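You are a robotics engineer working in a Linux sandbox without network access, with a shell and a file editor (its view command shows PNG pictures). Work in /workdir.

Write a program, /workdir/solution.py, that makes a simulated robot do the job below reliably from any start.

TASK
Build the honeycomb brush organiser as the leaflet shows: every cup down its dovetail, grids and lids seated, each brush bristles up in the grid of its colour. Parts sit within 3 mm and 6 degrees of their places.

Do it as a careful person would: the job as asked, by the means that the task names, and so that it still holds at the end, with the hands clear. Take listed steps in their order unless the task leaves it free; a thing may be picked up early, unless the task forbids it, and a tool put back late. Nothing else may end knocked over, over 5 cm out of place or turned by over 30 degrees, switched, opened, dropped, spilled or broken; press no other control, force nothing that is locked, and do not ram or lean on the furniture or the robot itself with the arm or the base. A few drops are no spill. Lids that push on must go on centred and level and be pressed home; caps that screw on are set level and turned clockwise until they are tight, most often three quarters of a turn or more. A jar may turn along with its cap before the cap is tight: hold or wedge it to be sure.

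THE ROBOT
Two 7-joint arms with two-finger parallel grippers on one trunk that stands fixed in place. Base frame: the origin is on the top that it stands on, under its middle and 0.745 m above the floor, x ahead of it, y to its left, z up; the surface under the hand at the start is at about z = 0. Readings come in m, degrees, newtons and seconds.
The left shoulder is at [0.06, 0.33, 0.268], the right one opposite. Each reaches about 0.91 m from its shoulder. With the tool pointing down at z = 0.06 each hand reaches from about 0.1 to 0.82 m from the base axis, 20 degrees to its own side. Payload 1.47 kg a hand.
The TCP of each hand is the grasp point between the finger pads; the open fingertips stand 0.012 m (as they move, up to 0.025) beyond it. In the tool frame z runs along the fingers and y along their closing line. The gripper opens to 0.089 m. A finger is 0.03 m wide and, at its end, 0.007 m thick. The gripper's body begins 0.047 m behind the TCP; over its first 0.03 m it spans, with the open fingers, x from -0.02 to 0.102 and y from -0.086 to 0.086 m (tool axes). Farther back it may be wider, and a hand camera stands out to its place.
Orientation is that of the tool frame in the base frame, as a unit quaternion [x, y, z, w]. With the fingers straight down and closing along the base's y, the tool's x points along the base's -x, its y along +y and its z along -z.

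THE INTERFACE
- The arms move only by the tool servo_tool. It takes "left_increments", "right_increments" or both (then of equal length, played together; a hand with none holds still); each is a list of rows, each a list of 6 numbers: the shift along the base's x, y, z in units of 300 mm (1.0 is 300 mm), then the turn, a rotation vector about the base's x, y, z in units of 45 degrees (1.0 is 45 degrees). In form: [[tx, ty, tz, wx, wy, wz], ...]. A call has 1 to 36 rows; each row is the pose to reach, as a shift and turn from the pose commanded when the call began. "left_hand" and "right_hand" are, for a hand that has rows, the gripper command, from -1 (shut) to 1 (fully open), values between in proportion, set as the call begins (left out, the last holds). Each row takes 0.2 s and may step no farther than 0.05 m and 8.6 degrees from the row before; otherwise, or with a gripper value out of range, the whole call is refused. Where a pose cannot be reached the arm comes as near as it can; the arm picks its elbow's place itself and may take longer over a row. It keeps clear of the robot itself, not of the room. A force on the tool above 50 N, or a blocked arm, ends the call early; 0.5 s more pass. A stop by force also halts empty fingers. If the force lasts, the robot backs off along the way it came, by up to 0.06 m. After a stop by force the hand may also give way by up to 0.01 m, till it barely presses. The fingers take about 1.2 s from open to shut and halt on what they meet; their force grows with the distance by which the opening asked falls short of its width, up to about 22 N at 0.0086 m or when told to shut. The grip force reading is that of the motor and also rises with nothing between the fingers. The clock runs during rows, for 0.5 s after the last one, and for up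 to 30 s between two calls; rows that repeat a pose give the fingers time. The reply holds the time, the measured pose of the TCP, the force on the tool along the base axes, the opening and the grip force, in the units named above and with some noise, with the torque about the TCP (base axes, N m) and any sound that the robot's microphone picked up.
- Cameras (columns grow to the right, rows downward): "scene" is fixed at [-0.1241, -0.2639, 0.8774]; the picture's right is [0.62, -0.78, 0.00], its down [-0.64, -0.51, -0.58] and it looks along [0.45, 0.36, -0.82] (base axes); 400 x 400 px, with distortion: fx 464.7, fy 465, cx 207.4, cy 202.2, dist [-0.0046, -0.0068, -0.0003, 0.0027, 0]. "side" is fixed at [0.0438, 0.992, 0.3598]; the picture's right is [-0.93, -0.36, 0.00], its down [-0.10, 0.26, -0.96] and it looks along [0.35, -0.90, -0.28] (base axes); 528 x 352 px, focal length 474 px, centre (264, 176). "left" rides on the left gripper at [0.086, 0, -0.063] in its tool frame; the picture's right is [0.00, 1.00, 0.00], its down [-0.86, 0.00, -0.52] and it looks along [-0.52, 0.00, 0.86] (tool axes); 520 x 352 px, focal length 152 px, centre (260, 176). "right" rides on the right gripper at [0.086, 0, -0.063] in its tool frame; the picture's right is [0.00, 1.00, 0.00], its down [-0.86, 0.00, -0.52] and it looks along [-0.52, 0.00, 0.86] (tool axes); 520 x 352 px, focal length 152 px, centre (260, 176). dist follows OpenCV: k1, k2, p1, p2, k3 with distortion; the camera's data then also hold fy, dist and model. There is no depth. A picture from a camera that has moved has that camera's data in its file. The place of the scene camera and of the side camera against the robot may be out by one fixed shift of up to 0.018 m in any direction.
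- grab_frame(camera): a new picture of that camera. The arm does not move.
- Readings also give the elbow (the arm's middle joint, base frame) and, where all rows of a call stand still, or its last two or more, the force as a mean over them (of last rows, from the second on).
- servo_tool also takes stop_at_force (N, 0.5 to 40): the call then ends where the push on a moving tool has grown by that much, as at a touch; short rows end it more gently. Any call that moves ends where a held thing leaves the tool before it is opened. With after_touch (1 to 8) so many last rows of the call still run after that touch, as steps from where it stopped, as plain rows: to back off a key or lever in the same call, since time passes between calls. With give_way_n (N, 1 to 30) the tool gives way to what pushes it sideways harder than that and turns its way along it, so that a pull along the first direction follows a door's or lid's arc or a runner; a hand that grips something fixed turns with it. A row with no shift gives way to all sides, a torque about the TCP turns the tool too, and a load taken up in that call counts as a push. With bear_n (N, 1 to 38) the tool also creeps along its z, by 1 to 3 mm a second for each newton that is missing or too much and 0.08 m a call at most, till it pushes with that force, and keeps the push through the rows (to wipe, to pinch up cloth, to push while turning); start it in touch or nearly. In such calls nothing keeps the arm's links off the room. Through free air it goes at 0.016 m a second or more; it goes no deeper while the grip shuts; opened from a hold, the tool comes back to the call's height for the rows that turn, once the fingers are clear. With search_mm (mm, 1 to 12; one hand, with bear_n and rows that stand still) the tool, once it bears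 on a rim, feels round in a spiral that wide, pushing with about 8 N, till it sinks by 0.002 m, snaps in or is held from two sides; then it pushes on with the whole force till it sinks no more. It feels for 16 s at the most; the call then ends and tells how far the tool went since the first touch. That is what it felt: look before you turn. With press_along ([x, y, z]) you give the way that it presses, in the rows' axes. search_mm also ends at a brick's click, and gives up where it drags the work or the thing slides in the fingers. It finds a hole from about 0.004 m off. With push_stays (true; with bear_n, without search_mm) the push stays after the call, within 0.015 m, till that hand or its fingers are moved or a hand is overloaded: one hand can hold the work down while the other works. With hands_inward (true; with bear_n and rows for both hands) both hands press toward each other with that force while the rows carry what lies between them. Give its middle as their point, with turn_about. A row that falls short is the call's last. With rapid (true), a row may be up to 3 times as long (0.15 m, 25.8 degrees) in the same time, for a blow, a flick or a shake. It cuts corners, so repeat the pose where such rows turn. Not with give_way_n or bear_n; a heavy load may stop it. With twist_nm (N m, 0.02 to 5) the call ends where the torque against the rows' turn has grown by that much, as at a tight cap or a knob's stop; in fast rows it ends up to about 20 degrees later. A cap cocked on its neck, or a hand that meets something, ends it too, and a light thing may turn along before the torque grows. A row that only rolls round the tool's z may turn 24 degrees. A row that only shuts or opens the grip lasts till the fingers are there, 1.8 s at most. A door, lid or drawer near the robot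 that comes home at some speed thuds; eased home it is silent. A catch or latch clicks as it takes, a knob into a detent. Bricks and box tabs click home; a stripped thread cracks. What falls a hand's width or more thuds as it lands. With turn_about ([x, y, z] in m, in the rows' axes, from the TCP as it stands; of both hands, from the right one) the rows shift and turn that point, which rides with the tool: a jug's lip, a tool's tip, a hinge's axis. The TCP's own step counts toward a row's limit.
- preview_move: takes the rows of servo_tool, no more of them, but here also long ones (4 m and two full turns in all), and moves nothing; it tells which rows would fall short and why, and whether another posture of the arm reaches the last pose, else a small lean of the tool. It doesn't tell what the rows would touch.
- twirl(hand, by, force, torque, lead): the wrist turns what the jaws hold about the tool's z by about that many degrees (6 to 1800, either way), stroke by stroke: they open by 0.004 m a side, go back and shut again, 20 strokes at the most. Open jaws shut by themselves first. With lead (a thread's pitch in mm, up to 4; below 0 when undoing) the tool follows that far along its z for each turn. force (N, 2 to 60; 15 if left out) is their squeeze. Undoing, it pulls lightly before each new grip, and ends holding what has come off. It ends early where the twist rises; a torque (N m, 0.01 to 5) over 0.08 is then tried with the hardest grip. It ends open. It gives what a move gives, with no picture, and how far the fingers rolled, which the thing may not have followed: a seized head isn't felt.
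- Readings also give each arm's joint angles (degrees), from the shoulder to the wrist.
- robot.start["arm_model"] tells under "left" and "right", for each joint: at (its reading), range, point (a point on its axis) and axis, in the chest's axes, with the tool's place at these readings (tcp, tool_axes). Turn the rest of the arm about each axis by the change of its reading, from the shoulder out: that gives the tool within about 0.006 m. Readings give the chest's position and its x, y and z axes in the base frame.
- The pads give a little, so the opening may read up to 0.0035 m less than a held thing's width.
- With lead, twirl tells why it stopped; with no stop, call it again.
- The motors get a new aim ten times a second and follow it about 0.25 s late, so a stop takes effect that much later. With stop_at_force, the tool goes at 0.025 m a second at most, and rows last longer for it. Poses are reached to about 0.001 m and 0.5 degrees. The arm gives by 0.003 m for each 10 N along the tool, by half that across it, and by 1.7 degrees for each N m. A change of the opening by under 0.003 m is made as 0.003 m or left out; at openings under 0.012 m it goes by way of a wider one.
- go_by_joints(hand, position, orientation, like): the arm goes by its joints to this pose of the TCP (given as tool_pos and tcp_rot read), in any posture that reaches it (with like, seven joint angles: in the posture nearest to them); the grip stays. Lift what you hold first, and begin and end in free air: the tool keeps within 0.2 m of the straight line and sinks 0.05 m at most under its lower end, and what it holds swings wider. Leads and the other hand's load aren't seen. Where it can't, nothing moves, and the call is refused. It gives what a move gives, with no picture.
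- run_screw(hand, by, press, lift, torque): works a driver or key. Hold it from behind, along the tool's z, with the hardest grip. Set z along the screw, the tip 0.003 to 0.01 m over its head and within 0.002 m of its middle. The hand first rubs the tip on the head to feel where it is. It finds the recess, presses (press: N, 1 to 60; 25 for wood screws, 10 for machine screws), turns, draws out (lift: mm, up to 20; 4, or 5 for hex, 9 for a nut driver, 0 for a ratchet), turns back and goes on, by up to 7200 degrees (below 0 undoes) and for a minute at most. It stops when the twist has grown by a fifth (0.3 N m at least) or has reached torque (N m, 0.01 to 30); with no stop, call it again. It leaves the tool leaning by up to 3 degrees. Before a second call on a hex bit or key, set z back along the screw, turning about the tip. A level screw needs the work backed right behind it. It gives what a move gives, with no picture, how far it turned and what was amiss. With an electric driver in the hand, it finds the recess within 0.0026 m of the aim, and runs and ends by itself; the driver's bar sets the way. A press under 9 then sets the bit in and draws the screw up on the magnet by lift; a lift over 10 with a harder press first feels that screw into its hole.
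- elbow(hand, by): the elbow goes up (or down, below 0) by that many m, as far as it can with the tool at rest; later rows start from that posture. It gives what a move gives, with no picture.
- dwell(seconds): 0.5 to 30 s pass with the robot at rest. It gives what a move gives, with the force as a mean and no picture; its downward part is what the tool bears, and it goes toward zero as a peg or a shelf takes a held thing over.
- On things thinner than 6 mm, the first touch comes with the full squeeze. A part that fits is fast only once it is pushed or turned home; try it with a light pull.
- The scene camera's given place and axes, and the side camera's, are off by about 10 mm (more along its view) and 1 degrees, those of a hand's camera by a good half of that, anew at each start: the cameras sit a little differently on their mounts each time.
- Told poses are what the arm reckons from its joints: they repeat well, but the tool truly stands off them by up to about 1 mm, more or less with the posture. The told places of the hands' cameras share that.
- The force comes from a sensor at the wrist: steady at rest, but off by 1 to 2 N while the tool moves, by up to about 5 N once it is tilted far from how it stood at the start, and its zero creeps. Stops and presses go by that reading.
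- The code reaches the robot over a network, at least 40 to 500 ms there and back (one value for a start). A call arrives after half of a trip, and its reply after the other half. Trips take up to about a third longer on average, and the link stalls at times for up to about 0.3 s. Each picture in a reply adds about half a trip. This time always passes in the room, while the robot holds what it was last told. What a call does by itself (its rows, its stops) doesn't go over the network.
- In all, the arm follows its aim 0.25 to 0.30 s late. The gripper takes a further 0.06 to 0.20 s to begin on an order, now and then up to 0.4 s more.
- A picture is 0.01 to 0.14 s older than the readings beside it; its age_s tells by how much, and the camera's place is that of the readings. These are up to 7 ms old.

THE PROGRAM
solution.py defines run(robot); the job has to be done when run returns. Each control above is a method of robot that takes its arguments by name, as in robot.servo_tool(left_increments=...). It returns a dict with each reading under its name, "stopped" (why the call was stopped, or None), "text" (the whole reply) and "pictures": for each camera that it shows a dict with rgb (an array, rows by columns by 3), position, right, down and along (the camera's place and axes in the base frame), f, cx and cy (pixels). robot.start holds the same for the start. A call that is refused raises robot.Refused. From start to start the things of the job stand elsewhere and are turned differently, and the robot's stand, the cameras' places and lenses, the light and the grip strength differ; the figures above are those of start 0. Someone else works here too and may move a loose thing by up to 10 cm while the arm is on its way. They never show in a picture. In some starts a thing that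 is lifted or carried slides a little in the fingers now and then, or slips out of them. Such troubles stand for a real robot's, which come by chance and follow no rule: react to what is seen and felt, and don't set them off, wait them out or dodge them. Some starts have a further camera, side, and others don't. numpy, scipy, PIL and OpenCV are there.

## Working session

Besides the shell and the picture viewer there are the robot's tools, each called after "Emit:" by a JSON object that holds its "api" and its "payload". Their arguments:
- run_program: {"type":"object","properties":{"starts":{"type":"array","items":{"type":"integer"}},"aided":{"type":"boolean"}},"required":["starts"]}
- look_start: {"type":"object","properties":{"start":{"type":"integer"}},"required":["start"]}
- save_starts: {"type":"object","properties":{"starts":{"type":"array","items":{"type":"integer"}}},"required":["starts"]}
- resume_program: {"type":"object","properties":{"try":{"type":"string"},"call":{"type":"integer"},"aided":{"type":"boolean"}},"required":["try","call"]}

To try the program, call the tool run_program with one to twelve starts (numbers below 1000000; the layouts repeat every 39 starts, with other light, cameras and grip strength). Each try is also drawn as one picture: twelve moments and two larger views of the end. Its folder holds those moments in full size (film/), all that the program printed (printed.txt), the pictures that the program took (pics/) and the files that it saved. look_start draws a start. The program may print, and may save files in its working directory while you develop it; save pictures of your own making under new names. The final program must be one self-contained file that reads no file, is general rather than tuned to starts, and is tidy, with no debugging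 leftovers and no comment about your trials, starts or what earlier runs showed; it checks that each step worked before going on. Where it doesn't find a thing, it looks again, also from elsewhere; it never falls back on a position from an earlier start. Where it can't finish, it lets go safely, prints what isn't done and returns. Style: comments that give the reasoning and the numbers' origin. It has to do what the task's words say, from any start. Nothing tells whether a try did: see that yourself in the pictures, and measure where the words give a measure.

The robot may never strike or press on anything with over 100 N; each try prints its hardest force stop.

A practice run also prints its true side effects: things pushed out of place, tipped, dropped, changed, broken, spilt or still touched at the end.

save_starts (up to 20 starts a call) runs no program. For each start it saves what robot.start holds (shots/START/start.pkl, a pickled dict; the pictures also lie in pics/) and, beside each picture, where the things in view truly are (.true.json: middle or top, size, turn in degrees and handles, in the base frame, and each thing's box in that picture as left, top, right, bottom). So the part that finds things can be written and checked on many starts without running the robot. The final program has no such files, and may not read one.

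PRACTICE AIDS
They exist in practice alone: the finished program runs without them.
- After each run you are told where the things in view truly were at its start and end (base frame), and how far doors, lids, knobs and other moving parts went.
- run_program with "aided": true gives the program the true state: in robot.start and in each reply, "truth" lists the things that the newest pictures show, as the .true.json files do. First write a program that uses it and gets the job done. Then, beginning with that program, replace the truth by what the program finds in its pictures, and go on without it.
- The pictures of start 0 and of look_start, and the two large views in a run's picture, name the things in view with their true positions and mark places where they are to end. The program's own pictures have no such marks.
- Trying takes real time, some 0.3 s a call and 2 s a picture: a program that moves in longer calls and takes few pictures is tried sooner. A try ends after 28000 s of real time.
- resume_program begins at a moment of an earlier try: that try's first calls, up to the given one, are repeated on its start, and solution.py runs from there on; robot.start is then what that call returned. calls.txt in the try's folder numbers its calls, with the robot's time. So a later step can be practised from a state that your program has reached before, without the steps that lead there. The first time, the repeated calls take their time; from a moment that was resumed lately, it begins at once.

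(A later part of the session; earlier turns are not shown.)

```bash
cd /workdir && cat src/c_vision.py src/d_arm.py
```

```text
# ----------------------------------------------------------------------------
# Vision: a thing is found by laying its shape over the edges in the pictures.
# ----------------------------------------------------------------------------
# Colours against the table's white, in logarithms so that shade changes only the last trait:
# the range of hue (0 is red, 90 blue), of its strength, and of lightness.
ANY = (-180, 180)
PALETTE = {"pink": ((-35, 18), (0.13, 2), ANY), "tan": ((-75, -45), (0.1, 0.42), ANY),
           "green": ((-168, -95), (0.08, 2), ANY), "purple": ((15, 80), (0.18, 2), ANY),
           "copper": ((-66, -35), (0.3, 2), ANY), "warm": ((-75, -25), (0.12, 2), ANY),
           "white": (ANY, (0, 0.1), (-0.85, 2)), "dark grey": (ANY, (0, 0.2), (-4, -0.35)),
           "black": (ANY, (0, 0.35), (-4, -0.8))}


class View:
    """One picture of a hand camera."""

    def __init__(self, picture, arm):
        axes = np.array([picture["right"], picture["down"], picture["along"]]).T
        self.told = pose(picture["position"], Rotation.from_matrix(axes).as_matrix())
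        self.tool = self.told @ inverse(MOUNT)
        self.arm, self.hand = arm, hand_shape(arm.gap)
        self.rgb = np.ascontiguousarray(picture["rgb"], np.uint8)
        self.focal = float(picture["f"])
        self.centre = np.array([picture["cx"], picture["cy"]]) - 0.5   # pixel middles lie on whole numbers
        self.size = np.array(self.rgb.shape[1::-1])
        self.fields = {}

    @property
    def camera(self):
        return self.told @ self.arm.camera_error

    @property
    def tones(self):
        """The picture, smoothed against grain; the root makes edges in shade count like those in light."""
        return self.cached("tones", lambda: cv2.GaussianBlur(16 * np.sqrt(self.rgb + np.float32(8)), (0, 0), 0.6))

    def cached(self, key, make):
        if key not in self.fields:
            self.fields[key] = make()
        return self.fields[key]

    def pixels(self, points):
        """Where points, given in the camera's frame, lie in the picture."""
        return points[..., :2] / np.maximum(points[..., 2:], 1e-3) * self.focal + self.centre

    def shows(self, points, others=()):
        """Which points of the room are in the picture, hidden neither by the hand nor by others."""
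        camera = self.camera
        local = apply(inverse(camera), points)
        spots = self.pixels(local)
        clear = (local[:, 2] > 0.02) & np.all((spots > 3) & (spots < self.size - 4), axis=1)
        for shape, place in [(self.hand, self.tool), *others]:
            if not clear.any():
                break
            back = inverse(place)
            eye, ends = apply(back, camera[:3, 3]), apply(back, points[clear])
            rays = ends - eye
            share = np.clip(rays @ (shape.middle - eye) / (rays * rays).sum(axis=1), 0, 1)
            if np.linalg.norm(eye + rays * share[:, None] - shape.middle, axis=1).min() < shape.reach:
                clear[clear] = ~shape.hides(eye, ends)
        return clear

    def tones_at(self, points):
        spots = self.pixels(apply(inverse(self.camera), points))
        return cv2.remap(self.tones, np.float32(spots[None]), None, cv2.INTER_LINEAR, borderMode=cv2.BORDER_REPLICATE)[0]

    def visible_edges(self, shape, place, others=()):
        marks = shape.edges(apply(inverse(place), self.camera[:3, 3]))
        return marks[self.shows(apply(place, marks[:, :3]), [(shape, place), *others])]

    def match(self, marks, to_camera, span):
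        """Look across each mark, span pixels either way, for the picture's edge.

        Gives the edge's offset, how clear it is (0 to 1), the mark's weight, and how the
        offset changes with the twelve numbers of to_camera.
        """
        points = apply(to_camera, marks[:, :3])
        spots = self.pixels(points)
        along = self.pixels(points + marks[:, 3:6] @ to_camera[:3, :3].T * 1e-3) - spots
        scale = np.linalg.norm(along, axis=1) + 1e-9
        along /= scale[:, None]
        across = along[:, ::-1] * (1, -1)
        steps = np.arange(-span - 1, span + 1.01, 0.5)
        line = spots[:, None] + across[:, None] * steps[:, None]
        profile = sum(cv2.remap(self.tones, (line + k * along[:, None]).astype(np.float32), None, cv2.INTER_CUBIC,
                                borderMode=cv2.BORDER_REPLICATE) for k in (-1, 0, 1)) / 3
        slope = np.linalg.norm(profile[:, 2:] - profile[:, :-2], axis=2)
        before, here, after = slope[:, :-2], slope[:, 1:-1], slope[:, 2:]
        offsets = steps[2:-2] + 0.25 * (after - before) / np.maximum(2 * here - before - after, 1e-6)
        # Grain alone gives slopes of about 2 a pixel; an edge counts half at 6.
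        clarity = ((here >= before) & (here > after)) * here ** 2 / (here ** 2 + 6.0 ** 2)
        best = np.arange(len(marks)), (clarity * np.exp(-2 * (steps[2:-2] / span) ** 2)).argmax(axis=1)
        depth = np.maximum(points[:, 2:], 1e-3)
        rate = np.hstack([across, -(across * points[:, :2]).sum(axis=1, keepdims=True) / depth]) * self.focal / depth
        rate = rate[:, :, None] * np.hstack([marks[:, :3], np.ones((len(marks), 1))])[:, None]
        # Marks are about 4 mm apart: those that crowd closer than 3 pixels share their weight.
        weight = marks[:, 6] * np.minimum(1, scale * 4 / 3)
        return np.where(clarity[best] > 0, offsets[best], 0), clarity[best], weight, rate.reshape(-1, 12)

    def edge_field(self, blur):
        """Edge directions, as doubled angles so that dark to light equals light to dark, spread by blur."""
        def make():
            dx, dy = (cv2.Sobel(self.tones, cv2.CV_32F, *order, scale=1 / 8) for order in ((1, 0), (0, 1)))
            power = (dx * dx + dy * dy).sum(axis=2) + 6.0 ** 2
            field = np.dstack([(dy * dy - dx * dx).sum(axis=2) / power, -2 * (dx * dy).sum(axis=2) / power])
            field = cv2.GaussianBlur(field * self.open_part()[..., None], (0, 0), blur)
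            return np.dstack([field, self.open_part()])
        return self.cached(("edges", blur), make)

    def open_part(self):
        """1 where the picture shows the room and 0 where it shows the hand."""
        def make():
            spots = np.dstack(np.meshgrid(np.arange(1.5, self.size[0], 4), np.arange(1.5, self.size[1], 4)))
            rays = np.dstack([(spots - self.centre) / self.focal, np.ones(spots.shape[:2])]).reshape(-1, 3)
            lens = MOUNT @ self.arm.camera_error
            hidden = self.hand.hides(lens[:3, 3], apply(lens, rays)).reshape(spots.shape[:2])
            hidden = ndimage.binary_dilation(hidden)
            return cv2.resize(np.float32(~hidden), tuple(self.size), interpolation=cv2.INTER_NEAREST)
        return self.cached("open", make)

    def painted(self, colour):
        """1 where the picture has a colour of the palette, -1 where it has not, 0 on the hand."""
        def classify():
            pixels = self.rgb[self.open_part() > 0][::7].astype(np.float32) + 1
            grey = pixels[pixels.max(axis=1) < 1.3 * pixels.min(axis=1)]
            grey = grey if len(grey) > 100 else pixels
            level = grey.sum(axis=1)
            white = np.median(grey[level >= np.percentile(level, 60)], axis=0)     # the table
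            red, green, blue = cv2.split(np.log(cv2.GaussianBlur(self.rgb / white, (0, 0), 0.7) + 0.03))
            traits = (np.degrees(np.arctan2(blue - green, red - green)), np.hypot(blue - green, red - green),
                      (red + green + blue) / 3)
            inside = {name: np.all([(low <= trait) & (trait <= high) for trait, (low, high) in zip(traits, bounds)],
                                   axis=0) for name, bounds in PALETTE.items()}
            return {name: np.int8((2 * mask - 1) * self.open_part()) for name, mask in inside.items()}
        return self.cached("palette", classify)[colour]

    def colour_votes(self, points, colour):
        """The same at points of the room, with 0 for those outside the picture."""
        spots = np.round(self.pixels(apply(inverse(self.camera), points))).astype(int)
        within = np.all((spots >= 0) & (spots < self.size), axis=-1)
        return self.painted(colour)[spots[..., 1] * within, spots[..., 0] * within] * within

    def nearness(self, points):
        """How much this view counts at the points: less and less beyond 0.2 m."""
        return np.float32(np.minimum(1, 0.2 / np.linalg.norm(points - self.camera[:3, 3], axis=-1)) ** 3)


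class Fit:
    """How a shape lies over the pictures: its pose, the share of its visible edges that the
    pictures bear out, and how much of it was visible (in marks)."""

    def __init__(self, place, support, seen):
        self.pose, self.support, self.seen = place, support, seen


def adjust(terms, slack, spans):
    """Least squares on the distances from marks to the pictures' edges.

    terms: (view, marks, function from the unknowns to the marks' frame in the camera's)
    slack: how far each unknown is expected to lie from 0
    spans: how many pixels far to look for edges, round by round
    """
    unknowns, steps = np.zeros(len(slack)), np.eye(len(slack)) * 0.01
    prior = np.diag(0.5 / np.square(slack))     # edges are good to about 0.7 pixels, as neighbours err alike
    terms = [term for term in terms if len(term[1])]
    for span in spans if terms else ():
        rows = []
        for view, marks, frame in terms:
            now = frame(unknowns)
            offset, clarity, weight, rate = view.match(marks, now, span)
            change = np.array([(frame(unknowns + step) - now)[:3].ravel() for step in steps]).T / 0.01
            rows.append(np.column_stack([offset, clarity * weight, rate @ change]))
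        rows = np.vstack(rows)
        offset, weight, jacobian, move = rows[:, 0], rows[:, 1], rows[:, 2:], np.zeros(len(slack))
        for _ in range(4):
            robust = weight / (1 + ((offset - jacobian @ move) / (0.25 * span)) ** 2)
            move = np.linalg.solve(jacobian.T @ (jacobian * robust[:, None]) + prior,
                                   jacobian.T @ (robust * offset) - prior @ unknowns)
        unknowns = unknowns + move
    return unknowns


def judge(shape, place, views, others=(), edges=None):
    borne = seen = 0.0
    for view in views:
        marks = view.visible_edges(shape, place, others) if edges is None else edges(view)
        if len(marks):
            offset, clarity, weight, _ = view.match(marks, inverse(view.camera) @ place, 2)
            borne += (weight * clarity * np.exp(-(offset / 0.8) ** 2)).sum()
            seen += weight.sum()
    return Fit(place, borne / max(seen, 1e-6), seen)


# Slack in millimetres and degrees along and about a thing's own axes.
FREE = (8, 8, 8, 10, 10, 10)
ON_TABLE = (8, 8, 0.01, 0.01, 0.01, 8)
WIDE, NARROW = (5, 4, 3, 2, 2, 1.5), (3, 2, 1.5, 1.5)


def refine(shape, place, views, others=(), slack=FREE, spans=WIDE, pivot=None):
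    """Settle a rough pose onto the pictures' edges. The slack counts from pivot, a pose in the shape's frame."""
    pivot = shift(*shape.middle) if pivot is None else pivot
    start, back = place @ pivot, inverse(pivot)
    terms = [(view, view.visible_edges(shape, place, others),
              lambda x, first=inverse(view.camera) @ start: first @ nudge(x) @ back) for view in views]
    return judge(shape, start @ nudge(adjust(terms, slack, spans)) @ back, views, others)


def sweep(view, marks, places, blur):
    """Lay marks, already turned, at many places of the room: the same marks at all, or its own at each.

    Gives for each place the agreement with the picture's edges and the weight of the marks in sight.
    """
    back, marks = np.float32(inverse(view.camera)), np.float32(marks)
    points, along = (marks[..., k:k + 3] @ back[:3, :3].T for k in (0, 3))
    origins = apply(back, np.float32(places))
    x, y, z = (origins[:, k, None] + points[..., k] for k in range(3))
    z = np.maximum(z, 1e-3)
    x, y = x / z, y / z
    dx, dy = along[..., 0] - x * along[..., 2], along[..., 1] - y * along[..., 2]
    centre = np.float32(view.centre)
    found = cv2.remap(view.edge_field(blur), x * view.focal + centre[0], y * view.focal + centre[1], cv2.INTER_LINEAR)
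    agreement = (found[..., 0] * (dx * dx - dy * dy) + found[..., 1] * 2 * dx * dy) / (dx * dx + dy * dy + 1e-6)
    return (agreement * marks[..., 6]).sum(axis=1), (found[..., 2] * marks[..., 6]).sum(axis=1)


def search(marks_for, turns, places, views, blur=1.5):
    """Try every turn at every place; give each place's best score and the turn that has it.

    marks_for(view, turn) gives the marks to try, about the point that is to lie at the place.
    Views count the more the nearer they are and the more of the marks they show.
    """
    scores = np.zeros((len(turns), len(places)), np.float32)
    nearness = [view.nearness(places) for view in views]
    for row, turn in zip(scores, turns):
        total = np.full(len(places), 2.0, np.float32)     # keeps a few stray marks from scoring high
        for view, near in zip(views, nearness):
            marks = marks_for(view, turn)
            if len(marks) and near.max() > 0.05:
                marks = np.hstack([marks[:, :3] @ turn.T, marks[:, 3:6] @ turn.T, marks[:, 6:]])
                agreement, weight = sweep(view, marks, places, blur)
                row += agreement * near
                total += weight * near
        row /= total
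    return scores.max(axis=0), scores.argmax(axis=0)


def lattice(low, high, step):
    axes = [np.linspace(a, b, int(round((b - a) / step)) + 1) for a, b in zip(low, high)]
    return np.array(np.meshgrid(*axes)).reshape(3, -1).T


def peaks(scores, places, apart, most):
    """Indices of the best places that lie at least apart from each other."""
    scores, found = scores.copy(), []
    while len(found) < most and scores.max(initial=0) > 0:
        found.append(scores.argmax())
        scores[np.linalg.norm(places - places[found[-1]], axis=1) < apart] = 0
    return found


# ----------------------------------------------------------------------------
# The arms.
# ----------------------------------------------------------------------------
class Setback(Exception):
    """A step did not work; the job looks again and tries anew."""


class Unreachable(Setback):
    """The arm cannot get there in the posture chosen."""


def hand_pose(place, camera_side, pitch=0.0):
    """The tool pointing down, its camera toward the heading camera_side; pitch lifts the camera's side."""
    return pose(place, rotation((0, 0, camera_side)) @ rotation((180, 0, 0)) @ rotation((0, pitch, 0)))


def between(a, b, share):
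    return pose(a[:3, 3] + (b[:3, 3] - a[:3, 3]) * share,
                rotation(rotvec_of(b[:3, :3] @ a[:3, :3].T) * share) @ a[:3, :3])


class Arm:
    def __init__(self, robot, name):
        self.robot, self.name = robot, name
        model = robot.start["arm_model"][name]
        chest = pose(robot.start["chest position"], np.array(robot.start["chest axes"]).T)
        self.zero, self.limits = np.array(model["at"]), np.array(model["range"])
        self.points = apply(chest, model["point"])
        self.axes = np.array([unit(chest[:3, :3] @ axis) for axis in model["axis"]])
        self.home = chest @ pose(model["tcp"], Rotation.from_matrix(np.array(model["tool_axes"]).T).as_matrix())
        self.shoulder = self.points[0]
        self.camera_error = np.eye(4)
        self.held = self.grasp = None
        self.take(robot.start)
        self.aim = self.tool

    def take(self, reply):
        self.tool = pose(reply[self.name + "_tool_pos"], Rotation.from_quat(reply[self.name + "_tcp_rot"]).as_matrix())
        self.joints = np.array(reply[self.name + "_joint angles"], float)
        self.gap = reply[self.name + "_finger_gap"]
        self.force = np.array(reply[self.name + "_wrist_force"])
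        return reply["stopped"]

    # Kinematics, used to choose postures and to foresee where the links pass.
    def forward(self, joints):
        """The tool's pose, and a point on each joint's axis with that axis."""
        turn, offset, points, axes = np.eye(3), np.zeros(3), [], []
        for point, axis, angle in zip(self.points, self.axes, joints - self.zero):
            points.append(turn @ point + offset)
            axes.append(turn @ axis)
            turn = turn @ rotation(axis * angle)
            offset = points[-1] - turn @ point
        return pose(offset, turn) @ self.home, np.array(points), np.array(axes)

    def links(self, joints):
        """The tool's pose, and points along the middle of foot and upper arm, and of forearm and wrist."""
        tool, points, axes = self.forward(joints)
        forearm = points[4] + axes[4] * (axes[4] @ (points[3] - points[4]))
        return (tool, np.vstack([np.linspace(self.shoulder * (1, 1, 0), self.shoulder, 8), np.linspace(*points[1:3], 8)]),
                np.vstack([points[3], np.linspace(forearm, points[4], 8), tool[:3, 3] - np.outer((0.2, 0.25), tool[:3, 2])]))

    def solve(self, goal, joints):
        """Joint angles near the given ones that reach goal, with the third (the elbow's swing) kept."""
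        joints, free = np.array(joints, float), [0, 1, 3, 4, 5, 6]
        for _ in range(25):
            tool, points, axes = self.forward(joints)
            turn = cv2.Rodrigues(goal[:3, :3] @ tool[:3, :3].T)[0].ravel()
            error = np.concatenate([goal[:3, 3] - tool[:3, 3], 0.2 * turn])     # a radian counts as 0.2 m
            if np.linalg.norm(error) < 3e-4:
                return joints
            jacobian = np.vstack([np.cross(axes, tool[:3, 3] - points).T, 0.2 * axes.T])[:, free]
            step = np.degrees(jacobian.T @ np.linalg.solve(jacobian @ jacobian.T + 1e-5 * np.eye(6), error))
            joints[free] += step * min(1, 30 / np.abs(step).max())
        return None

    def allows(self, joints):
        return (joints is not None and np.all(joints > self.limits[:, 0] + 4) and np.all(joints < self.limits[:, 1] - 4)
                and joints[3] > 35)     # the elbow well short of straight

    @property
    def turned_over(self):
        return self.joints[5] < 0

    def postures(self, goal, over=False):
        """Postures that reach goal, elbow up first, then swung aside. With the wrist turned over,
        the arm reaches closest to its own foot."""
        wrist = goal[:3, 3] - 0.247 * goal[:3, 2] - self.shoulder
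        if np.linalg.norm(wrist) > 0.72:
            return
        sense, out = np.sign(self.axes[0, 2]), bearing(wrist)
        roll = -sense * (bearing(turn_onto(goal[:3, 2], -UP) @ goal[:3, 0]) - out)
        for swing in (45, -45, 20, -20) if over else (0, 25, -25, 55, -55):
            joints = self.solve(goal, [sense * out, -20, swing, 130, 180 * over, 70 - 140 * over, roll + 180 * over])
            if joints is not None and self.allows(wrap(joints)) and wrap(joints[5]) * (1 - 2 * over) > 12:
                yield wrap(joints)

    # Motion.
    def rows(self, poses):
        return [[*((p[:3, 3] - self.aim[:3, 3]) / 0.3), *(rotvec_of(p[:3, :3] @ self.aim[:3, :3].T) / 45)]
                for p in poses]

    def servo(self, poses, **options):
        try:
            stopped = self.take(self.robot.servo_tool(**{self.name + "_increments": self.rows(poses)}, **options))
        except self.robot.Refused as refusal:
            raise Setback("the %s hand's move was refused: %s" % (self.name, refusal))
        # After a stop, or short of its aim, the robot counts the next rows from about where the tool is.
        distance, angle = gap_between(self.tool, poses[-1])
        self.aim = self.tool if stopped or distance > 0.002 or angle > 1.5 else poses[-1]
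        return stopped

    def line(self, goal, speed):
        distance, angle = gap_between(self.aim, goal)
        count = int(np.clip(np.ceil(max(distance / (0.2 * speed), angle / 7)), 1, 35))
        return [between(self.aim, goal, k / count) for k in range(1, count + 1)]

    def glide(self, goal, speed=0.15):
        """Go straight through free air and come to rest."""
        for _ in range(3):
            if self.servo(self.line(goal, speed) + [goal]):
                raise Setback("the %s hand was stopped on its way" % self.name)
            if self.aim is goal:
                return
        raise Unreachable("the %s hand falls short of its goal" % self.name)

    def settle(self, goal):
        """Go to a goal close by, and make good what the tool rests off it."""
        for _ in range(2):
            if gap_between(self.tool, goal)[0] > 0.0004:
                self.aim = self.tool
                self.glide(goal, 0.03)

    def probe(self, goal, force, speed=0.025, **options):
        """Go straight until the push has grown by force. Gives the distance left to go."""
        start = self.aim
        if self.servo(self.line(goal, speed), stop_at_force=force, **options) and not options:
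            # After a touch the next rows count from the line, as far along as the tool got.
            way = goal[:3, 3] - start[:3, 3]
            self.aim = between(start, goal, (self.tool[:3, 3] - start[:3, 3]) @ way / (way @ way))
        return gap_between(self.tool, goal)[0]

    def can_follow(self, poses):
        return "would fall short" not in self.robot.preview_move(**{self.name + "_increments": self.rows(poses)})["text"]

    def swing(self, goal, joints, splits=2):
        """Go by the joints into a chosen posture; if the robot finds no way, in two halves."""
        try:
            reply = self.robot.go_by_joints(hand=self.name, position=goal[:3, 3].tolist(), like=joints.tolist(),
                                            orientation=Rotation.from_matrix(goal[:3, :3]).as_quat().tolist())
        except self.robot.Refused as refusal:
            if not splits:
                raise Unreachable("the %s arm cannot swing there: %s" % (self.name, refusal))
            halfway = (self.joints + joints) / 2
            self.swing(self.forward(halfway)[0], halfway, splits - 1)
            return self.swing(goal, joints, splits - 1)
        stopped = self.take(reply)
        self.aim = self.tool if stopped or gap_between(self.tool, goal)[0] > 0.003 else goal
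        if stopped:
            raise Setback("the %s arm was stopped in its swing" % self.name)

    def set_gap(self, width):
        self.servo([self.aim], **{self.name + "_hand": float(np.clip(2 * width / FULL_OPENING - 1, -1, 1))})

    def look(self):
        # The tool rests up to 1 mm off its aim. Counting the next rows from where it is cancels that.
        self.aim = self.tool
        return View(self.robot.grab_frame(camera=self.name)["pictures"][self.name], self)
```

```bash
cd /workdir && cat src/g_planner.py
```

```text
# ----------------------------------------------------------------------------
# Ways to hold a part.
# ----------------------------------------------------------------------------
RELEASE = 0.006     # the jaws open by this much to let go


class Grasp:
    """The tool's pose in a part's frame, and the width that the jaws hold.

    spare is the room on each side as they come down, stand_off the way back along the fingers
    until they are clear of the part, and cost how much less the grasp is liked than the best.
    A grasp across corners lets the part turn: it will do to set a part up, but not to fit it.
    """

    def __init__(self, tool, width, spare, stand_off, cost, firm=True):
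        self.tool, self.width, self.stand_off, self.cost, self.firm = tool, width, stand_off, cost, firm
        self.opening = width + 2 * spare


def fingertips_at(place, side, pitch, width, across=0.0, beyond=0.0):
    """The tool with the middle of its fingertips at place, then shifted along its own x and z."""
    return hand_pose(place, side, pitch) @ shift(across, 0, beyond - fingertip(width))


def cup_grasps(kind):
    """From outside at the rim. The slanting ones, and those across corners, are for a cup that has fallen."""
    pitches = (0, 15, -15, 30, -30, 45, -45, 60, -60, 120, -120, 135, -135)
    for side, pitch, depth in itertools.product(range(0, 360, 30), pitches, (0.022, 0.011)):
        corners = side % 60 == 0
        if abs(pitch) < 30 and corners or abs(pitch) > 30 and depth < 0.02:
            continue
        width = 2 * FLAT / (np.cos(np.pi / 6) if corners else 1)
        height = CUP_HEIGHT[kind] - depth if abs(pitch) < 90 else depth
        # A finger is as wide as a flat, so on the flats beside the rail it has to keep 4 mm back from the hub.
        back = heading(side) * 0.004 * np.sign(heading(side)[0].round(1)) * (not corners)
        tool = fingertips_at(UP * height - back, side, pitch, width, beyond=0.012 * abs(heading(pitch)[1]))
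        # With the camera on the rail's side, one picture shows both the rail and its slot.
        cost = abs(pitch) / 90 + 2 * corners + 0.3 * (depth < 0.02) + 0.3 * (heading(side)[0] < 0.5)
        yield Grasp(tool, width, 0.007, depth + 0.014 + 0.03 * abs(heading(pitch)[1]), cost, not corners)


def cover_grasps(kind):
    """By the knob, the pads 2 mm above the plate; one that lies on its back, by the plate's edges."""
    for side in range(0, 360, 30):
        width = 2 * KNOB_RADIUS[kind]
        for pitch in (0, 15, -15):
            height = LID_TOP + 0.002 + 0.015 * abs(heading(pitch)[1])
            yield Grasp(fingertips_at(UP * height, side, pitch, width), width, 0.008, 0.03, abs(pitch) / 30)
        width = 2 * FLAT / (np.cos(np.pi / 6) if side % 60 == 0 else 1)
        for pitch in (75, -75, 90, -90, 105, -105, 120, -120):
            yield Grasp(fingertips_at(UP * 0.008, side, pitch, width, beyond=0.006), width, 0.008, 0.045, 2)


def brush_grasps(kind):
    """By the ferrule, with a corner of the slanting pads: they pass under the bristles, and
    the camera, level with the grip, sees the whole handle and the hole that it is to enter."""
    width = FERRULE_WIDTH
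    # Pitch, the corner's height, how far it reaches past the axis, and cost. The third way clears a grid's
    # knob, and the fourth the table beside a brush that lies.
    ways = (-35, 0.118, 0.008, 0), (-45, 0.122, 0.008, 0.3), (-32, 0.125, 0.006, 0.7), (-60, 0.125, 0.004, 1.5)
    for side, (pitch, height, past, cost) in itertools.product(range(0, 360, 15), ways):
        tool = fingertips_at(UP * height - heading(side) * past, side, pitch, width, across=0.015)
        yield Grasp(tool, width, 0.007, 0.04, cost)


def box_distance(points, boxes):
    outside = np.maximum(np.maximum(boxes[:, 0] - points[:, None], points[:, None] - boxes[:, 1]), 0)
    return np.sqrt((outside * outside).sum(axis=2).min(initial=1))


def clears_part(grasp, kind):
    """Whether the hand, opened a little, is clear of the very part that it is to hold."""
    return box_distance(apply(inverse(grasp.tool), SHAPES[kind].skin), hand_boxes(grasp.width + RELEASE)) > 0.0005


GRASPS = {kind: [grasp for grasp in make(kind) if clears_part(grasp, kind)]
          for kinds, make in ((CUPS, cup_grasps), (COVERS, cover_grasps), (BRUSHES, brush_grasps)) for kind in kinds}


# ----------------------------------------------------------------------------
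# Planning: which arm, which grasp, which posture and which way.
# ----------------------------------------------------------------------------
LINK_RADIUS = 0.055
STEEPEST = 66       # degrees by which the tool may lean: beyond that the hand's body meets the table
MAST = np.linspace((0, 0, 0), (0, 0, 0.6), 16)      # the scene camera's, between the shoulders
MAST_BRACKET = prism_shape(rectangle(-0.1, 0.105, -0.045, 0.045), 0, 0.125)


def lowest(tool, gap, load=()):
    """The height of the lowest point of the hand and of its load (points in the tool frame)."""
    boxes = hand_boxes(gap)
    own = (boxes.mean(axis=1) @ tool[2, :3] - (boxes[:, 1] - boxes[:, 0]) / 2 @ np.abs(tool[2, :3])).min()
    return tool[2, 3] + (np.reshape(load, (-1, 3)) @ tool[2, :3]).min(initial=own)


def load_of(thing, grasp):
    return apply(inverse(grasp.tool), thing.shape.skin[::3]) if thing else np.zeros((0, 3))


def lean_of(tool):
    return 180 - tilt_of(tool)


def detours(arm, goal, joints):
    """Postures that may serve as stops between the arm's present one and joints."""
    for (tool, near), rise in itertools.product(((arm.tool, arm.joints), (goal, joints)), (0.05, 0.11)):
        yield arm.solve(lifted(tool, rise), near)
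    for share in (0, 0.25, 0.5, 0.75, 1):
        posture = arm.joints + (joints - arm.joints) * share
        for lean, turn in itertools.product((0, -12, -30), (0, 25, -25, 50, -50)):
            yield posture + (turn, lean, 0, 0, 0, 0, 0)
        for lean, bend in ((-10, 115), (-25, 135), (-35, 120)):     # drawn in, the tool pointing down
            yield np.array([posture[0], lean, 0, bend, 0, 180 - lean - bend, posture[6]])


class Space:
    """The room that some things leave free."""

    def __init__(self, things):
        clouds = [apply(thing.pose, thing.shape.skin) for thing in things]
        self.cloud = np.vstack([MAST_BRACKET.skin, *clouds]).astype(np.float32)
        self.parts = np.vstack([np.zeros((1, 3)), *(c for c, thing in zip(clouds, things) if thing.kind != "leaflet")])
        self.tree = spatial.cKDTree(self.cloud, balanced_tree=False)

    def round_hand(self, tool, gap, most):
        boxes, points = np.float32(hand_boxes(gap)), apply(np.float32(inverse(tool)), self.cloud)
        boxes[0, 0, 1] = boxes[1, 0, 1]     # nothing else is to come between the jaws either
        near = (points > boxes.min(axis=(0, 1)) - most) & (points < boxes.max(axis=(0, 1)) + most)
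        return min(most, box_distance(points[near.all(axis=1)], boxes))

    def round_points(self, points, most):
        return self.tree.query(points, distance_upper_bound=most)[0].min(initial=most)

    def top(self, point, radius):
        """The height of what stands within radius of a plumb line through point."""
        return self.parts[np.hypot(*(self.parts - point).T[:2]) < radius, 2].max(initial=0)


class Station:
    """An arm at a place of work: the tool's pose and the joints there."""

    def __init__(self, arm, tool, joints, cost):
        self.arm, self.tool, self.joints, self.cost = arm, tool, joints, cost


class Planner:
    def __init__(self, world, arms):
        self.world, self.arms = world, arms
        self.refused = []       # stations that the robot turned down
        self.rests = {}
        for arm in arms:
            # At rest an arm points out to its own side, so that its elbow does not lean over the work.
            outward = 72 * np.sign(arm.shoulder[1])
            tool = hand_pose(arm.shoulder * (1, 1, 0) + heading(outward) * 0.47 + UP * 0.3, outward)
            self.rests[arm] = Station(arm, tool, next(arm.postures(tool)), 0)
        self.rest_links = {arm: np.vstack(arm.links(rest.joints)[1:]) for arm, rest in self.rests.items()}

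    @property
    def ceiling(self):
        """How high a thing may stand that has not been seen."""
        return BOARD_TOP + (BRUSH_LENGTH if any(map(self.world.missing, BRUSHES)) else CUP_HEIGHT["tall"] + 0.005)

    def other(self, arm):
        return self.arms[1 - self.arms.index(arm)]

    def space(self, *but):
        return Space([thing for thing in self.world.things if thing not in but])

    def body_slack(self, arm, joints, gap, space):
        """By how much a posture is clear of the robot itself, of the room and of the things."""
        tool, upper, fore = arm.links(joints)
        back, boxes, other = inverse(tool), hand_boxes(gap), self.rest_links[self.other(arm)]
        links = np.vstack([upper[8:], fore])
        x, _, z = np.vstack([links, apply(tool, [(0, 0, -0.15), (0, 0, -0.03), (0.06, 0, -0.07)])]).T + LINK_RADIUS
        return min(box_distance(apply(back, upper), boxes) - 0.068,     # what the robot allows to its own links
                   box_distance(apply(back, other), boxes) - 0.15,      # and to the other arm's
                   box_distance(apply(back, MAST), boxes) - 0.06,
                   spatial.distance.cdist(links, other).min() - 0.19,
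                   spatial.distance.cdist(links, MAST).min() - 0.06 - LINK_RADIUS,
                   space.round_points(links, 0.1) - 0.02 - LINK_RADIUS,
                   links[:, 2].min() - 0.03 - LINK_RADIUS,
                   # The wall behind the table is at x = 0.73; from z = 0.5 up, a lamp stands out to x = 0.575.
                   (0.7 - x).min(), np.maximum(0.56 - x, 0.485 - z).min())

    def above(self, tool, gap, space, load=()):
        """The tool raised until hand and load are 25 mm above all that stands near."""
        top = max(self.ceiling, space.top(tool[:3, 3], 0.16))
        return lifted(tool, max(0, top + 0.025 - lowest(tool, gap, load)))

    def reach(self, arm, poses, gap, space, over=False):
        """A station at the first of the poses, from which the arm reaches the others too."""
        for joints in arm.postures(poses[0], over):
            if any(bad.arm is arm and np.abs(bad.joints - joints).max() < 8 for bad in self.refused):
                continue
            chain = (arm.solve(goal, joints) for goal in poses)
            if all(arm.allows(link) and link[3] > 42 and self.body_slack(arm, link, gap, space) > 0 for link in chain):
                return Station(arm, poses[0], joints, abs(joints[2]) / 80 + max(0, joints[3] - 165) / 15)
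        return None

    def station(self, arm, thing, place, grasp, gap, space, over=False):
        """How an arm can take a thing at place, or let go of it there, with its jaws at gap; or None."""
        tool = place @ grasp.tool
        backed = tool @ shift(z=-grasp.stand_off)
        if lowest(tool, grasp.width) < np.clip(apply(place, thing.shape.skin)[:, 2].min(), 0, BOARD_TOP):
            return None
        room = 0.007
        for step in [tool, between(tool, backed, 0.5), backed, lifted(tool, 0.02), lifted(tool, 0.05), lifted(backed, 0.04)]:
            room = space.round_hand(step, gap, room)
            if room < (0.0004 if arm.held else 0.0012):     # the grip, once measured, is the surer
                return None
        highest = self.above(tool, gap, space, load_of(thing, grasp))
        found = self.reach(arm, [tool, backed, highest, self.above(lifted(backed, 0.04), gap, space)], gap, space, over)
        if found:
            found.cost += (0.007 - room) / 0.006
        return found

    def holds(self, thing, targets=None):
        """The ways (arm, grasp, wrist turned over) to leave a part at one of the targets, or else upright."""
        space = self.space(thing)
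        return [(arm, grasp, over) for arm, grasp, over in itertools.product(self.arms, GRASPS[thing.kind], (False, True))
                if lean_of(grasp.tool) < STEEPEST and (not targets or grasp.firm and any(
                    self.station(arm, thing, place, grasp, grasp.width + RELEASE, space, over) for place, _ in targets))]

    def transfer(self, things, targets, busy, firm=True, next_holds=None):
        """The best way to bring one of the things to one of the targets, as (thing, grasp, station to take
        it, target's index, station to leave it); or None. busy is the arm that is not at rest.

        targets are (pose, cost). If the arm holds the thing already, only the second half is planned.
        The robot does not turn a loaded wrist over, so both stations have it the same way round.
        With next_holds, only targets count at which the thing can be taken again in one of these.
        """
        options = []
        for thing in things:
            held = busy.held is thing
            for grasp, arm in itertools.product([busy.grasp] if held else GRASPS[thing.kind], [busy] if held else self.arms):
                start = thing.pose @ grasp.tool
                usable = (held or lean_of(start) < STEEPEST) and (grasp.firm or not firm)
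                for k, (target, cost) in enumerate(targets if usable else ()):
                    end = target @ grasp.tool
                    if lean_of(end) < STEEPEST:
                        # The wrist's roll and the distance stand in for the time that the way takes.
                        rolls = [wrap(bearing(tool[:3, 0]) - bearing(tool[:3, 3] - arm.shoulder)) for tool in (start, end)]
                        cost += (grasp.cost + (lean_of(start) + lean_of(end)) / 120 + 0.7 * (arm is not busy)
                                 + abs(rolls[0] - rolls[1]) / 600 + max(np.abs(rolls)) / 900
                                 + max(0.5, np.linalg.norm(start[:2, 3] - arm.shoulder[:2])))
                        options += [(cost + 2.4 * over, arm, thing, grasp, k, over)
                                    for over in ([arm.turned_over] if held else (False, True))]
        spaces, stations, found = {}, {}, []

        def station(arm, thing, place, grasp, gap, over):
            key = arm, over, round(gap, 4), np.round((place @ grasp.tool) + 0.0, 4).tobytes()
            if key not in stations:
                space = spaces[thing] = spaces.get(thing) or self.space(thing)
                stations[key] = self.station(arm, thing, place, grasp, gap, space, over)
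            return stations[key]

        def leads_on(thing, place):
            return any(lean_of(place @ grasp.tool) < STEEPEST and station(arm, thing, place, grasp, grasp.opening, over)
                       for arm, grasp, over in next_holds)

        for cost, arm, thing, grasp, k, over in sorted(options, key=lambda option: option[0]):
            # Stations only add to the cost, so those that come later can gain little.
            if found and cost > min(found, key=lambda way: way[0])[0] - 0.15 - 0.02 * len(found):
                break
            end = station(arm, thing, targets[k][0], grasp, grasp.width + RELEASE, over)
            start = end and (end if busy.held is thing else station(arm, thing, thing.pose, grasp, grasp.opening, over))
            if start and (not next_holds or leads_on(thing, targets[k][0])):
                found.append((cost + start.cost + end.cost, thing, grasp, start, k, end))
        return min(found, key=lambda way: way[0])[1:] if found else None

    def viewpoint(self, arm, point, height, back, sides, pitch):
        """The quickest easy station with the camera at height, and back from point toward one of the sides."""
        space, found = self.space(arm.held), []
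        for side in sides:
            tool = hand_pose((0, 0, 0), side, pitch)
            tool[:3, 3] = point * np.array([1, 1, 0]) + heading(side) * back + UP * height - tool[:3, :3] @ MOUNT[:3, 3]
            found.append(self.reach(arm, [self.above(tool, arm.gap, space, load_of(arm.held, arm.grasp))], arm.gap, space))
        found = [at for at in found if at and at.cost < 0.8]
        return min(found, key=lambda at: 3 * at.cost + np.abs(at.joints - arm.joints).max() / 90, default=None)

    def route(self, arm, goal, joints):
        """Postures on the way to goal, such that even swings from one to the next keep clear; or None."""
        space, load = self.space(arm.held), load_of(arm.held, arm.grasp)

        def slack(posture):
            tool = arm.forward(posture)[0]
            return min(self.body_slack(arm, posture, arm.gap, space), lowest(tool, arm.gap, load) - self.ceiling - 0.01,
                       min(space.round_hand(tool, arm.gap, 0.02), space.round_points(apply(tool, load), 0.02)) - 0.02)

        def is_clear(a, b):
            count = int(np.abs((b - a) * (1, 1, 1, 1, 0.6, 0.6, 0.3)).max() / 3) + 2    # steps of about 25 mm
            return all(slack(a + (b - a) * ((k * 0.618) % 1)) > needed for k in range(1, count + 1))

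        def legs(a, b):
            """The robot makes a swing as asked only if the tool neither strays far nor sinks on it, nor
            tips a load. It does not find a posture again in which the wrist is straight."""
            tools = np.array([arm.forward(posture)[0] for posture in np.linspace(a, b, 9)])
            places, leans = tools[:, :3, 3], [lean_of(tool) for tool in tools]
            strays = np.linalg.norm(places - np.linspace(places[0], places[-1], 9), axis=1).max()
            tips = arm.held and max(leans) > max(leans[0], leans[-1]) + 5
            if strays < 0.15 and places[:, 2].min() > places[[0, -1], 2].min() - 0.035 and not tips:
                return [b]
            middle = max((a + (b - a) * share for share in (0.5, 0.4, 0.6, 0.3, 0.7)), key=lambda stop: min(abs(stop[5]), 9))
            return legs(a, middle) + legs(middle, b)

        needed = min(0, slack(arm.joints), slack(joints)) - 0.004
        if is_clear(arm.joints, joints):
            return legs(arm.joints, joints)
        stops = [stop for stop in detours(arm, goal, joints) if arm.allows(stop) and abs(stop[5]) > 9 and slack(stop) > needed]
        stops = np.array([arm.joints, joints, *stops])
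        # Take the shortest chain of stops, and strike out its first swing that is not clear, until all are.
        lengths = spatial.distance.cdist(stops, stops, "chebyshev") + spatial.distance.cdist(stops, stops) / 2 + 30
        cleared = {}
        while len(cleared) < 600:
            toward = csgraph.dijkstra(lengths, indices=1, return_predecessors=True)[1]
            if toward[0] < 0:
                break
            way, here = [], 0
            while here != 1:
                swing = here, toward[here]
                if swing not in cleared:
                    cleared[swing] = is_clear(*stops[list(swing)])
                if not cleared[swing]:
                    lengths[swing] = lengths[swing[::-1]] = 0
                    break
                way, here = way + legs(*stops[list(swing)]), swing[1]
            else:
                return way
        return None

    def order(self, slots):
        """Put in order slots that may be filled in any: last the easiest to reach with all others filled."""
        filled, order = {slot: Thing(slot.kind, slot.pose) for slot in slots}, []

        def effort(slot):
            thing, best = filled[slot], np.inf
            space = Space(self.world.built() + self.world.of_kind("leaflet") + [t for t in filled.values() if t is not thing])
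            targets = slot.targets()[:1 + (slot.kind in CUPS)]
            for over, (place, cost), arm, grasp in itertools.product((False, True), targets, self.arms, GRASPS[slot.kind]):
                cost += grasp.cost + 0.7 * (arm.name == "right") + 1.2 * over
                if cost < best - 0.3 and grasp.firm and lean_of(place @ grasp.tool) < 50:
                    station = self.station(arm, thing, place, grasp, grasp.width + RELEASE, space, over)
                    best = min(best, cost + station.cost if station else np.inf)
            return best

        while len(filled) > 1:
            # The brushes' colours take turns: in their rack, those of one colour box in one of the other.
            kinds = [slot.kind for slot in filled]
            due = [slot for slot in filled if slot.kind not in BRUSHES or 2 * kinds.count(slot.kind) >= len(kinds)]
            order.insert(0, min(due, key=effort))
            del filled[order[0]]
        return [*filled, *order]
```

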